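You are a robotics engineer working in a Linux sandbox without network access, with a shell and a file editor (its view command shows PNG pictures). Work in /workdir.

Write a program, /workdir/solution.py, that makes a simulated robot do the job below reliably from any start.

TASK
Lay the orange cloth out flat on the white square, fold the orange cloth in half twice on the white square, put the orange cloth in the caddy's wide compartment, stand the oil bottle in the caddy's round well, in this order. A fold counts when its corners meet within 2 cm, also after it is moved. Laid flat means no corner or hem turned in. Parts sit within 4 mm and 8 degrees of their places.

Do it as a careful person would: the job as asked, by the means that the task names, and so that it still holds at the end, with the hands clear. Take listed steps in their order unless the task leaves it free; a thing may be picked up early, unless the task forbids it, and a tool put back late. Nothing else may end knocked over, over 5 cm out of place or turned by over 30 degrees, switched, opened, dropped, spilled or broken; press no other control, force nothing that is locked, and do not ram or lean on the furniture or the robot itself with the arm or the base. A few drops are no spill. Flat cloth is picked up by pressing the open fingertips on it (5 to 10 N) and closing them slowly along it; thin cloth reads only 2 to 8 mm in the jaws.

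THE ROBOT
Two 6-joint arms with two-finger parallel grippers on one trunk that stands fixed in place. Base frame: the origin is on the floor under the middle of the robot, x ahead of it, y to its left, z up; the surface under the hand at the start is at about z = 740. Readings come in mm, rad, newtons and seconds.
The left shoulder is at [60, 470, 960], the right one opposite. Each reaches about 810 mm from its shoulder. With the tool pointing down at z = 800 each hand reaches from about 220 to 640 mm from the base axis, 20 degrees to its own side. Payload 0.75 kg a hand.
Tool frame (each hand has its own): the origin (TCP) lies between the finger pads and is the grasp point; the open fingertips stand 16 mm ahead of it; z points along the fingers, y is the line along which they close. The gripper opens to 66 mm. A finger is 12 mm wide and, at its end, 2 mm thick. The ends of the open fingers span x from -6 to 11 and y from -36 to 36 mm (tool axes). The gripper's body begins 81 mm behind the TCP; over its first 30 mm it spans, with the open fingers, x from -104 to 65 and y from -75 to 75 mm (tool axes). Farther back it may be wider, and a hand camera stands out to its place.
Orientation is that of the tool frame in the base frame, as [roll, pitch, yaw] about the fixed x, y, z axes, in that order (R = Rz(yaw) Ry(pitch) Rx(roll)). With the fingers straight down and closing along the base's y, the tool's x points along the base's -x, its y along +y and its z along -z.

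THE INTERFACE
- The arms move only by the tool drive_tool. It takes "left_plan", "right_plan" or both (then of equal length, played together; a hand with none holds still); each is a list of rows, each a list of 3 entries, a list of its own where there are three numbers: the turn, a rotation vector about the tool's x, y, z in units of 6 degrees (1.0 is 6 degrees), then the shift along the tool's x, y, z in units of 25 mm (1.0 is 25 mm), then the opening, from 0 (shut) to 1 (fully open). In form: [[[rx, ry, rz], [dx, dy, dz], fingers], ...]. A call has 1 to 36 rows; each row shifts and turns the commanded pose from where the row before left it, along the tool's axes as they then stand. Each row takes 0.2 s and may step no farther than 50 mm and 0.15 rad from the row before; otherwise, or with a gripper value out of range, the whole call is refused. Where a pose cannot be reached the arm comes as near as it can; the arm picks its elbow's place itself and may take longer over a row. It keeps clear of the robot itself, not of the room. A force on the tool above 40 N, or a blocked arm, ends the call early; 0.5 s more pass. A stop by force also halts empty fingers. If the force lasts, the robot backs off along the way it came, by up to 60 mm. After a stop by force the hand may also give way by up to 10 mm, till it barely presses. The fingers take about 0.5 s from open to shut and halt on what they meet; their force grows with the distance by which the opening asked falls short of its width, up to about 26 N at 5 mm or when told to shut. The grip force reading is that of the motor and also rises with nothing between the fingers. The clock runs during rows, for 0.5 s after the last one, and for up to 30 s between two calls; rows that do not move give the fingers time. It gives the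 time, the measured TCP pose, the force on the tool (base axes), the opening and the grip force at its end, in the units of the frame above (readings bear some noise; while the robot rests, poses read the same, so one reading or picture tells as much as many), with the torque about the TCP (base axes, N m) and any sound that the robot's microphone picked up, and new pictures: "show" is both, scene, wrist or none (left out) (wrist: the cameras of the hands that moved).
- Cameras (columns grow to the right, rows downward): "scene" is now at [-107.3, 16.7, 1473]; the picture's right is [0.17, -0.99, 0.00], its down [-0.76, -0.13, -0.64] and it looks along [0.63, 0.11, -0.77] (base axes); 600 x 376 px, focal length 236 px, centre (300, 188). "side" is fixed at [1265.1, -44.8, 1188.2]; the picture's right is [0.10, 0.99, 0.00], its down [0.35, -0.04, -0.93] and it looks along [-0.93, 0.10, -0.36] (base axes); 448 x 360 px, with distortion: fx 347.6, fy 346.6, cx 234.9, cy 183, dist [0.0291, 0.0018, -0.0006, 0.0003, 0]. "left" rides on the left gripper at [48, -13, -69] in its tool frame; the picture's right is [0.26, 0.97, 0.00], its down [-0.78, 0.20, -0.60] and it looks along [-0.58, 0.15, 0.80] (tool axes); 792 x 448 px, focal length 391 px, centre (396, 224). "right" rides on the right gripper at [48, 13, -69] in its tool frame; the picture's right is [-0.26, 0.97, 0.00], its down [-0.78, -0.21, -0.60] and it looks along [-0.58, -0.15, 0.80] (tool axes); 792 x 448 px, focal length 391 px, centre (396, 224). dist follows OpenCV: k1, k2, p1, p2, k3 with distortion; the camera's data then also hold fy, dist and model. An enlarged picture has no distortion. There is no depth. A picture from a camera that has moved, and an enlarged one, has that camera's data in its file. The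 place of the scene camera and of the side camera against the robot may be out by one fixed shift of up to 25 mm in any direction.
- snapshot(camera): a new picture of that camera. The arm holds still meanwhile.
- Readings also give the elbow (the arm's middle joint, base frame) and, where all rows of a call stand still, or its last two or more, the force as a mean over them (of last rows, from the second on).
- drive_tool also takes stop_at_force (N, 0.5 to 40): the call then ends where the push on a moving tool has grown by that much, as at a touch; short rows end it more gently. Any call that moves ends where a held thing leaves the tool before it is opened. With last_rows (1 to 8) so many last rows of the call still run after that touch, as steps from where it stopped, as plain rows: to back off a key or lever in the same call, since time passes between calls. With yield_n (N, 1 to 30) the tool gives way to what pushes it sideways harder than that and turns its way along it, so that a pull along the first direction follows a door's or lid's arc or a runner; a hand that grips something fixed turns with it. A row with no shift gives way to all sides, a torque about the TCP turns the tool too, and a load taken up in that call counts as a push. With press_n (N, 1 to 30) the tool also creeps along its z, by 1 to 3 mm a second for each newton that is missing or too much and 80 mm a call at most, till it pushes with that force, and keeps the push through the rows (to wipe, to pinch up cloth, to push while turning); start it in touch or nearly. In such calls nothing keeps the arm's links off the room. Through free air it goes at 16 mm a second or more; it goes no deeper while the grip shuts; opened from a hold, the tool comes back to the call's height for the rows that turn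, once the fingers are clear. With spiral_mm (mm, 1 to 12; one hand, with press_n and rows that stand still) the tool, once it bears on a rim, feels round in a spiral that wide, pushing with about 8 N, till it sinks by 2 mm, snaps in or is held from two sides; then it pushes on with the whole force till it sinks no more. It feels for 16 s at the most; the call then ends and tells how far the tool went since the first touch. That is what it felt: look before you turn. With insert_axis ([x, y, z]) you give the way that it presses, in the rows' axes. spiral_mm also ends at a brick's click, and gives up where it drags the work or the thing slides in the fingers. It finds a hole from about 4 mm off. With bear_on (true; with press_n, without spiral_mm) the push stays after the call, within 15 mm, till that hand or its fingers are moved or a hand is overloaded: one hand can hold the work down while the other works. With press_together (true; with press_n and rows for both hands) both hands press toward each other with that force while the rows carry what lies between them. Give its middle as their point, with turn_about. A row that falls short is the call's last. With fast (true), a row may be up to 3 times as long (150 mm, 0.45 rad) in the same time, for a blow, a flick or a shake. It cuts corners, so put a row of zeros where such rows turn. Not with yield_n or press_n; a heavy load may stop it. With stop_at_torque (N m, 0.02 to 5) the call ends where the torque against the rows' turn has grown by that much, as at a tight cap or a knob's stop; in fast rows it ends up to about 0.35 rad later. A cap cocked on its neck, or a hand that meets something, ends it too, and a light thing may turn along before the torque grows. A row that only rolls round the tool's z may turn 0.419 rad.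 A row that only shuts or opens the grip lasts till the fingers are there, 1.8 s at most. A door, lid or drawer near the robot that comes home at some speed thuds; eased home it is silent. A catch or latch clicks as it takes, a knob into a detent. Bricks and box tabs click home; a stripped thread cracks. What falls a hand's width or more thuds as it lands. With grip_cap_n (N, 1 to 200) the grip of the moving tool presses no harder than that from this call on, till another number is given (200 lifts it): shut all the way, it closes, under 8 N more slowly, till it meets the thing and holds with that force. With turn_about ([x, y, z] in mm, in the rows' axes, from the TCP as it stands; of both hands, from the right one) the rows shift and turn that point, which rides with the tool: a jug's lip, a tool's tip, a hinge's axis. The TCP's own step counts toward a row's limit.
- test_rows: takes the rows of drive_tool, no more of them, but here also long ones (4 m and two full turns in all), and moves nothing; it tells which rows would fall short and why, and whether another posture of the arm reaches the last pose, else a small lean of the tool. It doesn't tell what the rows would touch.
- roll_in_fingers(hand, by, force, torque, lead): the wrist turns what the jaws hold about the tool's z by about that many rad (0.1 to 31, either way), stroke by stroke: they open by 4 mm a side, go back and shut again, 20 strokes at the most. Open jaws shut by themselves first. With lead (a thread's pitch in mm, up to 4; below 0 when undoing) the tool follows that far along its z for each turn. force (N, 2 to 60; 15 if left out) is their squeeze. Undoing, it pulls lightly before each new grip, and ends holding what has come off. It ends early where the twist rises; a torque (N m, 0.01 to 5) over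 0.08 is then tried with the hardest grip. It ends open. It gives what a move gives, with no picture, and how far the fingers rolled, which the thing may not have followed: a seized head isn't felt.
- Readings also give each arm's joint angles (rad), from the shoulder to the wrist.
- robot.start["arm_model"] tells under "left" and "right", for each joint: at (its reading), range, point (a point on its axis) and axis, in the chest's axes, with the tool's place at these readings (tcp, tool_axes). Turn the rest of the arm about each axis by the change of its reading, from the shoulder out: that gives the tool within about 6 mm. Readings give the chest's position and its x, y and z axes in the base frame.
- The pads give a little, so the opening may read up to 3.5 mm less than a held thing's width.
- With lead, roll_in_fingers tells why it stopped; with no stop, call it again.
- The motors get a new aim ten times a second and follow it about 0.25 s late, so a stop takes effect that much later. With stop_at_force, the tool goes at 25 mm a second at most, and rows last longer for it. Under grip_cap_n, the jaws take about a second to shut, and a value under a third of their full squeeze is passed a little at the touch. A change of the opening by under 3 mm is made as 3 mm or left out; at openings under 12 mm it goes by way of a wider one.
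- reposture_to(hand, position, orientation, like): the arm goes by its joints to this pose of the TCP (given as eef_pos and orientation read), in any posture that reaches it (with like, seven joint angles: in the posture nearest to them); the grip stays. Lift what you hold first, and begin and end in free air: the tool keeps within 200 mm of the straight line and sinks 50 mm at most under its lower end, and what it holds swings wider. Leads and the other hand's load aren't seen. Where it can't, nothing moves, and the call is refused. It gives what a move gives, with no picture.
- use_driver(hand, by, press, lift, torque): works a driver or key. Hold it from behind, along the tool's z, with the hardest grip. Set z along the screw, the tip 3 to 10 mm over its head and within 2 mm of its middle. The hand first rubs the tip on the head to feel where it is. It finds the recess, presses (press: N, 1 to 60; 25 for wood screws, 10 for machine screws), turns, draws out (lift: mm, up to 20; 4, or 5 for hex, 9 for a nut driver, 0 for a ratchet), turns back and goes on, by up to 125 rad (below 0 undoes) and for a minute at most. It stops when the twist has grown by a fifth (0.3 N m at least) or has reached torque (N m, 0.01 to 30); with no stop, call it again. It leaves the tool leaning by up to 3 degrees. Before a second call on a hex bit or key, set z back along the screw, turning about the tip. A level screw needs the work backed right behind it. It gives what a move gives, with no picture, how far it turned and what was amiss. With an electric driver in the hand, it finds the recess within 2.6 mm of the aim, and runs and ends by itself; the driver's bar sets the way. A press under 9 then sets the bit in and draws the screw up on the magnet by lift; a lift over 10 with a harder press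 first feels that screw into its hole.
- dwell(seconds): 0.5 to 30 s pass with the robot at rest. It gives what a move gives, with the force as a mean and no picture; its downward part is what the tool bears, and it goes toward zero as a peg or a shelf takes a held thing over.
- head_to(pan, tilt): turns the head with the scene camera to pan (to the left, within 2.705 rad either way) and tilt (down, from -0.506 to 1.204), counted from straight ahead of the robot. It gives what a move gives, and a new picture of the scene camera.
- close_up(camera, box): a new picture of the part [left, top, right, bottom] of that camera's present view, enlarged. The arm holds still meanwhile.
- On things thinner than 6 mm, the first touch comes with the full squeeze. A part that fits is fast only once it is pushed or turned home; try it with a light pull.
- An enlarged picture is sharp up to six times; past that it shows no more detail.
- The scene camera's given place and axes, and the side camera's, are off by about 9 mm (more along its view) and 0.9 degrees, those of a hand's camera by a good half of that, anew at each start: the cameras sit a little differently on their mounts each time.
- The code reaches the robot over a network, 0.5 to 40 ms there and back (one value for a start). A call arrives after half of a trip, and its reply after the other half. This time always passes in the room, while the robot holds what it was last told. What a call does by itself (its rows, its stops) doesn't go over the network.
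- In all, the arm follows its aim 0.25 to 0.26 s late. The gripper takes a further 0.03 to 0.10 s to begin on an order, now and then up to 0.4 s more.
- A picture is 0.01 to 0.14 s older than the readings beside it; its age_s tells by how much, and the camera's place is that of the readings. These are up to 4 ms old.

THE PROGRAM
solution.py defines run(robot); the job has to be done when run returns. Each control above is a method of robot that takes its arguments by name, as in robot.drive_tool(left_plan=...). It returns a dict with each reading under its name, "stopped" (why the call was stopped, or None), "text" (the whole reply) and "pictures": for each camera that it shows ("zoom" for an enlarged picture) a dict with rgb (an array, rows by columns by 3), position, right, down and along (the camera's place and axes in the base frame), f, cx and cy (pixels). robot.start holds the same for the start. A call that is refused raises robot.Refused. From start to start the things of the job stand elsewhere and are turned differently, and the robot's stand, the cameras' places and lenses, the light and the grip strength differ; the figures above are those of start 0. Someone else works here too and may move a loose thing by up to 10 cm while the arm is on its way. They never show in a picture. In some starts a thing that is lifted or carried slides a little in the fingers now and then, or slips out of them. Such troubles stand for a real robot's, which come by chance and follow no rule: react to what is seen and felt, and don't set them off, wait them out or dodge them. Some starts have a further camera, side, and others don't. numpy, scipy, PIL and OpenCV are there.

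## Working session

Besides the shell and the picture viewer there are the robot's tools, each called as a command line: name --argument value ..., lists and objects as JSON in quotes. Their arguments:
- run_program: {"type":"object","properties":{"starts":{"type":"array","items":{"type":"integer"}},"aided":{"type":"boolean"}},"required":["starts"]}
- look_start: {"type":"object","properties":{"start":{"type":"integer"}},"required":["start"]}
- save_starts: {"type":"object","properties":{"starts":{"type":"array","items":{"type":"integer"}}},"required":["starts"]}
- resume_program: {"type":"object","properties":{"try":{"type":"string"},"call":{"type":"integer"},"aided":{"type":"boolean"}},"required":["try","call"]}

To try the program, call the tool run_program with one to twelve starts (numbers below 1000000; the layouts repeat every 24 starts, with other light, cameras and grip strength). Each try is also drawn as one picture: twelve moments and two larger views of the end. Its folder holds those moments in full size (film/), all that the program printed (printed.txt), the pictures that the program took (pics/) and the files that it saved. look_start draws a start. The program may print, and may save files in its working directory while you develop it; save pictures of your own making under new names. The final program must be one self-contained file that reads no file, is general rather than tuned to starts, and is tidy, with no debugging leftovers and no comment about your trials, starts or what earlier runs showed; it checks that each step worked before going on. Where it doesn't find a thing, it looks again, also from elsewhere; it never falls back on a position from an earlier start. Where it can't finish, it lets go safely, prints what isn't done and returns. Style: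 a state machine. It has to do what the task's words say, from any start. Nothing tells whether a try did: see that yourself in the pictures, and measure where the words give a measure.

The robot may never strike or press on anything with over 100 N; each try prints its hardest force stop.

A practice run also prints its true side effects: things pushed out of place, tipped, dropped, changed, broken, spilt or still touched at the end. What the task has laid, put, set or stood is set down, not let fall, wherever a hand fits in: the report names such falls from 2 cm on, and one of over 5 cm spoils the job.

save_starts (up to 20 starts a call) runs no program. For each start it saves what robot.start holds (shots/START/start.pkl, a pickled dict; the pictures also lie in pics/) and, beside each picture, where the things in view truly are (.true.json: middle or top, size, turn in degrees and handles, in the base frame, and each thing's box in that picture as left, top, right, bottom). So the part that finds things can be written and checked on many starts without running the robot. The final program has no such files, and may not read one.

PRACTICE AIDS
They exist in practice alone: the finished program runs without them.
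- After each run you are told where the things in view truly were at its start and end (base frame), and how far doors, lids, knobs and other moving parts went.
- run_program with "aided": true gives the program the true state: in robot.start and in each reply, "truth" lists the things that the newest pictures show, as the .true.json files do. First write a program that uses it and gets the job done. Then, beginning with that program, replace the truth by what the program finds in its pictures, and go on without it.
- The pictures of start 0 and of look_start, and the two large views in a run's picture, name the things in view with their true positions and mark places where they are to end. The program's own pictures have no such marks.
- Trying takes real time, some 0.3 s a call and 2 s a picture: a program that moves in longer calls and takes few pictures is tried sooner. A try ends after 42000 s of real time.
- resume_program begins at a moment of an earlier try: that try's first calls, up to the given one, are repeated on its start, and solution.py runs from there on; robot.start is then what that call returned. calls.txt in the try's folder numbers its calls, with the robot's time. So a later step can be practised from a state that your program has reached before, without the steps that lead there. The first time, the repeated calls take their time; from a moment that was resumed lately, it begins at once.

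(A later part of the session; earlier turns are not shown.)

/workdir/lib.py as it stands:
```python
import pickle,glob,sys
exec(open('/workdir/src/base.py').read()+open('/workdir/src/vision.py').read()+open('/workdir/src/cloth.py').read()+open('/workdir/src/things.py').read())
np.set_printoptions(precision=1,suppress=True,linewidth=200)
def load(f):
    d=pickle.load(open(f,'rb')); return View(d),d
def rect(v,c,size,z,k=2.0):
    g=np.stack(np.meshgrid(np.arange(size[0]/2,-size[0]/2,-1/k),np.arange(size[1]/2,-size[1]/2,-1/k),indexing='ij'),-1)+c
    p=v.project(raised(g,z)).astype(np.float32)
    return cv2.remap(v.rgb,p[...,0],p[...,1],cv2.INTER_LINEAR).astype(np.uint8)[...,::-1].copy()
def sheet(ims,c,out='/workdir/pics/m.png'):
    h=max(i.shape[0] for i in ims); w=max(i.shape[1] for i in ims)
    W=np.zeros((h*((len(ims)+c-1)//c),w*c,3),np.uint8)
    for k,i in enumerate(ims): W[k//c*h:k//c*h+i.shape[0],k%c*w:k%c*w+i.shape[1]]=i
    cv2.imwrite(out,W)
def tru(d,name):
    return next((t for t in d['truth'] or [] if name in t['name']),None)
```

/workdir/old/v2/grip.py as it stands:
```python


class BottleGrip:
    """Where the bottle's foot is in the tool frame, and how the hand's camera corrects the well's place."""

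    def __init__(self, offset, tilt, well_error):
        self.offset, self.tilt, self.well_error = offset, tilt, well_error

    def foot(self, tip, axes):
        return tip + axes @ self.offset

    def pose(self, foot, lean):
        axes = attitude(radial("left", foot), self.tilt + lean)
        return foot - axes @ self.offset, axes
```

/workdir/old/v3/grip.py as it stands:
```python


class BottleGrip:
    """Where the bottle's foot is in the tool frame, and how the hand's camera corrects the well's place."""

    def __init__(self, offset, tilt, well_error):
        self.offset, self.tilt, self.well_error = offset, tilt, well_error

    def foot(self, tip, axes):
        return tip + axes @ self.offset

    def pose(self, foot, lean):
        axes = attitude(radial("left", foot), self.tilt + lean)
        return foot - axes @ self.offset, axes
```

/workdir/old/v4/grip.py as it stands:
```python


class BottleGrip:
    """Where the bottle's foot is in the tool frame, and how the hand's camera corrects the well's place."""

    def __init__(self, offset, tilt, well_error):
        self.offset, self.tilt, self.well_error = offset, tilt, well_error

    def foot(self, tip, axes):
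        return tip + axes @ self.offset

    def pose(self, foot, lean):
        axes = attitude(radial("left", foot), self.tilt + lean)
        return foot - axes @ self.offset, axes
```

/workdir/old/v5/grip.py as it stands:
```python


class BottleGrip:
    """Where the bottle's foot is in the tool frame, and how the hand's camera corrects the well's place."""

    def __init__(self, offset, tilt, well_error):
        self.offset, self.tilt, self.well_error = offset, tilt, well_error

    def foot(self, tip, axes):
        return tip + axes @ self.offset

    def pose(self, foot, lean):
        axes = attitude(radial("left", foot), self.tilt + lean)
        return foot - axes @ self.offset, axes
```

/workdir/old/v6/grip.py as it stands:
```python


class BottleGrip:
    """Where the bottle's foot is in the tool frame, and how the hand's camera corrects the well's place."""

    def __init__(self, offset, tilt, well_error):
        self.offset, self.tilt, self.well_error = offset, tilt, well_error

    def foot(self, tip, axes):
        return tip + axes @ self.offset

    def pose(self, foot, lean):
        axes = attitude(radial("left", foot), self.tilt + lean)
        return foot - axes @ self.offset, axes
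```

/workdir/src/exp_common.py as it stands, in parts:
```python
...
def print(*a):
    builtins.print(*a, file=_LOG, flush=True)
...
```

View /workdir/pics/m.png

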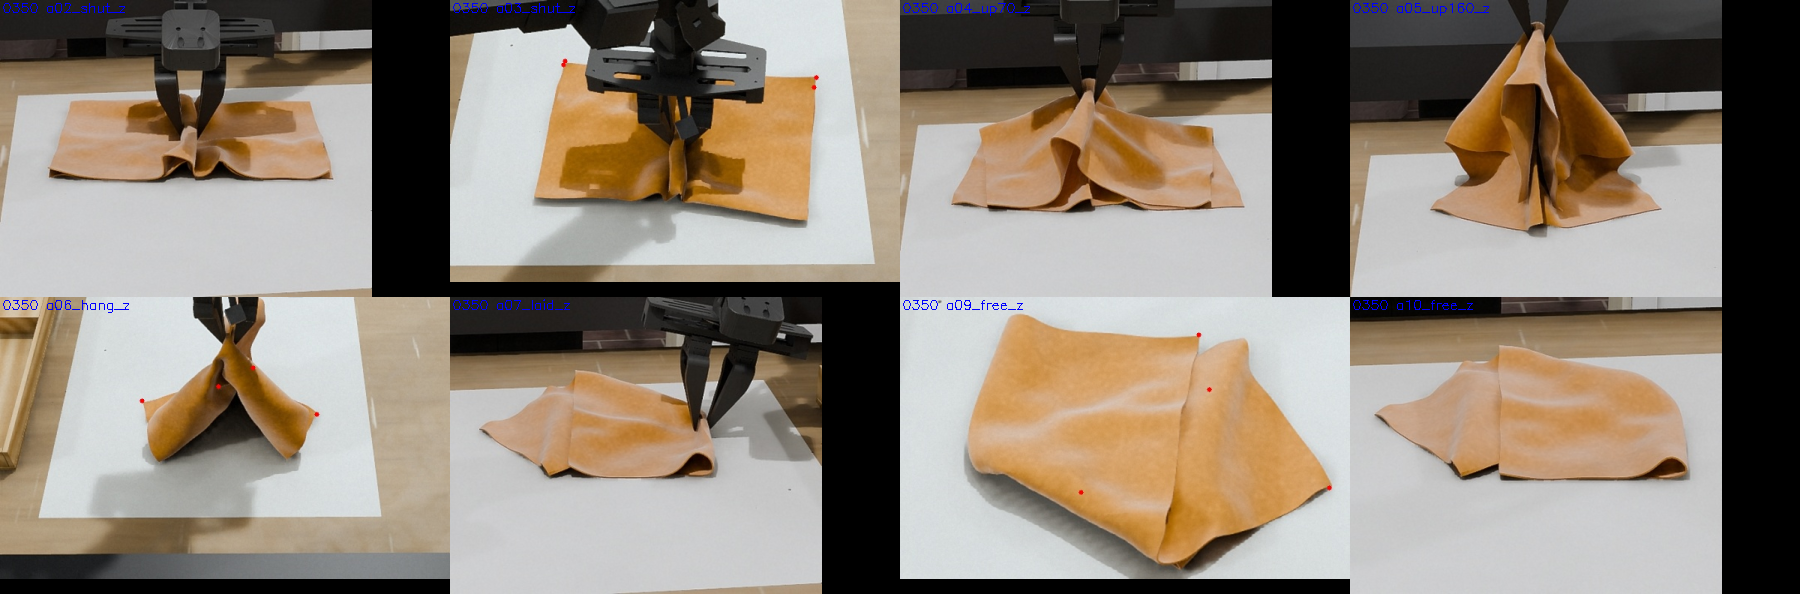

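```bash
cd /workdir
cat > an41.py <<'E'
from lib import *
import re
rows=[]
for D in sorted(sum((glob.glob(f'runs/{r}_start*/') for r in sys.argv[1:]),[])):
    L=open(D+'log.txt').read().split('\n'); ids=None; half=None
    for l in L:
        m=re.match(r'LOOK \d+ (\w+) .*?(\[\[.*\]\])',l)
        if m: C=np.array(eval(m.group(2)))
        if l.startswith('## fold_once'):
            r=np.argsort(C[:,1])[:2]; q=np.argsort(C[:,1])[2:]; r=r[np.argsort(C[r,0])]; q=q[np.argsort(C[q,0])]; ids=[r[0],r[1],q[1],q[0]]; flat=C
        if m and ids and m.group(1)=='check_half': half=C
        if m and half is not None and m.group(1)=='check_quarter':
            s=(half[ids[2]]-half[ids[3]])[:2]*[1,-1]; d=(C[ids[2]]-C[ids[3]])[:2]
            rows.append((int(ids[3])%2,D[5:-1],[int(i) for i in ids],'effect',d-s,'strip',s,'z flat',flat[ids[2:],2]-741,'z',C[ids[2:],2]-741,'Bl',(C[ids[3]]-C[ids[0]])[:2],'Blx strip',(half[ids[3]]-half[ids[0]])[0])); half=None
for r in sorted(rows,key=lambda r:r[:2]): print(*r)
E
python3 an41.py 028 029 030 033
```

```text
0 028_start12 [1, 2, 3, 0] effect [-17  -9] strip [1 0] z flat [0 9] z [22 19] Bl [23  3] Blx strip 9
0 028_start6 [1, 0, 3, 2] effect [-5 -2] strip [  1 -11] z flat [0 8] z [11 11] Bl [36 32] Blx strip 26
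0 028_start8 [3, 2, 1, 0] effect [-20 -18] strip [5 6] z flat [0 0] z [9 9] Bl [9 0] Blx strip -2
0 029_start0 [3, 0, 1, 2] effect [-5 -7] strip [29 17] z flat [6 6] z [ 0 13] Bl [-11 -13] Blx strip -13
0 030_start0 [3, 0, 1, 2] effect [-9 -8] strip [0 3] z flat [6 6] z [ 0 13] Bl [ 1 -6] Blx strip 4
0 033_start26 [1, 0, 3, 2] effect [ 0 70] strip [-24  -9] z flat [0 0] z [2 5] Bl [-1 -2] Blx strip 3
0 033_start27 [1, 0, 3, 2] effect [-16 -14] strip [5 2] z flat [0 0] z [7 9] Bl [10  7] Blx strip -4
0 033_start29 [1, 0, 3, 2] effect [-8 -8] strip [5 6] z flat [0 3] z [1 3] Bl [26 13] Blx strip 17
0 033_start32 [1, 0, 3, 2] effect [-16 -17] strip [ 1 10] z flat [8 7] z [ 1 14] Bl [ 0 -1] Blx strip -4
0 033_start39 [3, 0, 1, 2] effect [-2 -3] strip [27 27] z flat [11  2] z [ 2 12] Bl [-14  -8] Blx strip -29
1 028_start14 [0, 3, 2, 1] effect [-11 -11] strip [ 17 -15] z flat [0 0] z [0 6] Bl [-13  11] Blx strip -14
1 028_start16 [0, 1, 2, 3] effect [-13 -23] strip [3 2] z flat [10  9] z [ 0 16] Bl [-1  2] Blx strip 2
1 028_start7 [2, 3, 0, 1] effect [-23  -5] strip [ 28 -30] z flat [ 4 10] z [ 0 22] Bl [-14  13] Blx strip -24
1 033_start24 [2, 1, 0, 3] effect [ -7 -10] strip [ 3 -5] z flat [0 0] z [15 13] Bl [15 17] Blx strip 17
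1 033_start25 [0, 1, 2, 3] effect [-11 -20] strip [3 3] z flat [0 7] z [10 16] Bl [15 15] Blx strip 13
1 033_start28 [2, 3, 0, 1] effect [-11 -23] strip [9 3] z flat [6 4] z [11 21] Bl [ 3 18] Blx strip -6
1 033_start34 [2, 1, 0, 3] effect [-19 -15] strip [ 15 -16] z flat [0 8] z [ 5 17] Bl [ 2 11] Blx strip -12
1 033_start37 [0, 3, 2, 1] effect [-17 -23] strip [ 6 -7] z flat [1 6] z [ 1 15] Bl [ 2 12] Blx strip -2
```

```bash
cd /workdir; grep -h "t=1" runs/035*/log.txt | cut -c1-160; python3 - <<'P'
import cv2,numpy as np,glob
fs=sorted(glob.glob('runs/035_start0/a0[245]*.jpg')); ims=[]
for f,(a,b,c,d) in zip(fs,[(.25,.75,.3,.75),(.25,.75,.2,.8),(.25,.75,0.,.9)]):
    i=cv2.imread(f); h,w=i.shape[:2]; i=i[int(c*h):int(d*h),int(a*w):int(b*w)]; q=590/i.shape[1]; ims.append(cv2.resize(i,None,fx=q,fy=q,interpolation=cv2.INTER_CUBIC))
exec(open('lib.py').read()); sheet(ims,3)
P
```

```text
  pinch<logged_pinch       t=161.3 | l [386.3  42.4 753.3] lag[-1.6  1.7  0.8] F[ 1 -2  4] w61.8
  hover<shut_on            t=162.0 | l [385.8  42.9 747.9] lag[-2.1  2.3  0.4] F[-1  0  4] w61.8
  hover<shut_on            t=162.8 | l [387.5  41.2 746.4] lag[-2.1  2.3 -1.1] F[-4  4  2] w61.8
  press_on<shut_on         t=163.9 | l [388.8  39.8 741.9] lag[-0.8  0.9  1.4] F[ 5 -6 15] w61.6
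  shut_on<pinch            t=166.5 | l [389.   39.5 742. ] lag[-0.7  0.7  1.3] F[-7 10 14] w11.0
  <module><_run_code       t=168.2 | l [389.   39.5 807.9] lag[-0.7  0.7 -2.1] F[ 1  0 -6] w8.6
  <module><_run_code       t=169.5 | l [389.6  38.8 897.3] lag[-0.1 -0.1 -2.7] F[ 0 -1 -6] w8.6
  <module><_run_code       t=171.1 | l [379.5 -59.8 889.9] lag[-2.6  1.  -0.1] F[-10  16  -1] w8.6
  <module><_run_code       t=173.8 | l [398.  157.6 746.5] lag[-0.6 -1.   0.5] F[ 3 -3  1] w8.6
```

View /workdir/pics/m.png

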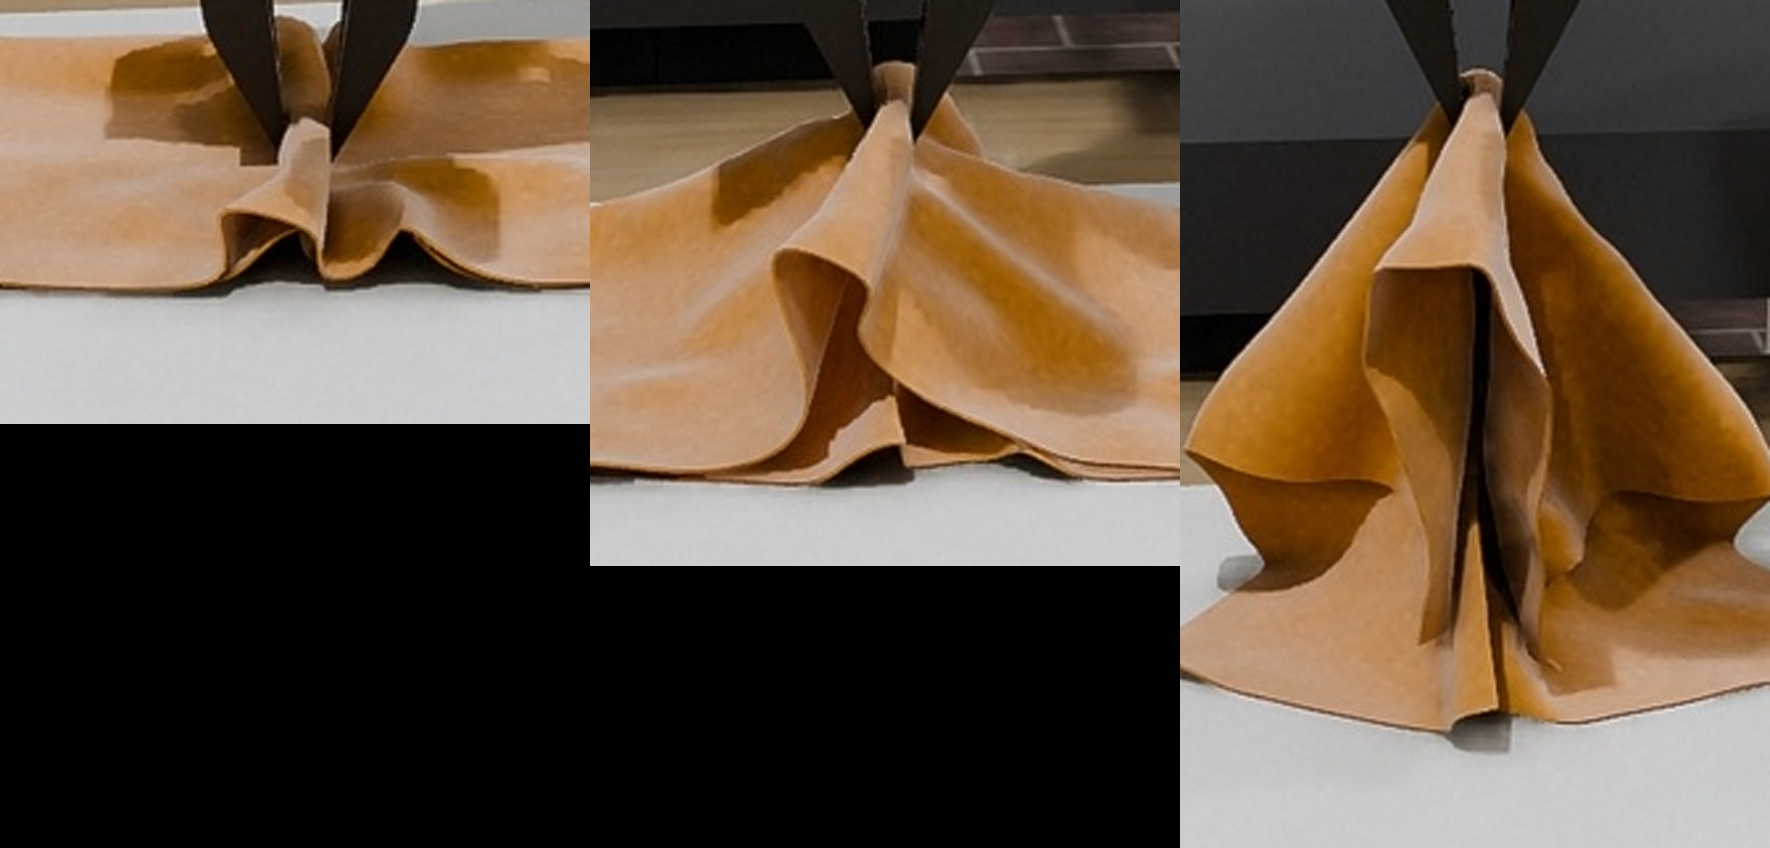

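```bash
cd /workdir; wc -l src/*.py | tail -80; cat build.sh
```

```text
   328 src/base.py
   178 src/cloth.py
    19 src/e1.py
    36 src/e2.py
    80 src/e3.py
    93 src/e4.py
    25 src/exp_common.py
    14 src/grip.py
   267 src/handling.py
   111 src/job_bottle.py
   222 src/job_flat.py
    85 src/job_fold.py
   106 src/job_look.py
    51 src/r10.py
    33 src/r11.py
    22 src/r12.py
    19 src/r13.py
    33 src/r14.py
    11 src/r15.py
     7 src/r16.py
     2 src/r17.py
    21 src/r18.py
     2 src/r19.py
     2 src/r20.py
     7 src/r21.py
     6 src/r22.py
    14 src/r23.py
    13 src/r24.py
    20 src/r25.py
    41 src/r26.py
    14 src/r27.py
    21 src/r28.py
     5 src/r29.py
    63 src/r3.py
    15 src/r30.py
    85 src/r4.py
    47 src/r5.py
    31 src/r6.py
    72 src/r7.py
    24 src/r8.py
    18 src/r9.py
    79 src/things.py
   231 src/vision.py
   141 src/x1.py
    11 src/x2.py
  2725 total
#!/bin/sh
cd /workdir; cat src/base.py src/vision.py src/cloth.py src/things.py src/handling.py src/grip.py src/job_look.py src/job_flat.py src/job_fold.py src/job_bottle.py src/exp_common.py src/e4.py "$@" > solution.py; python3 -m py_compile solution.py
```

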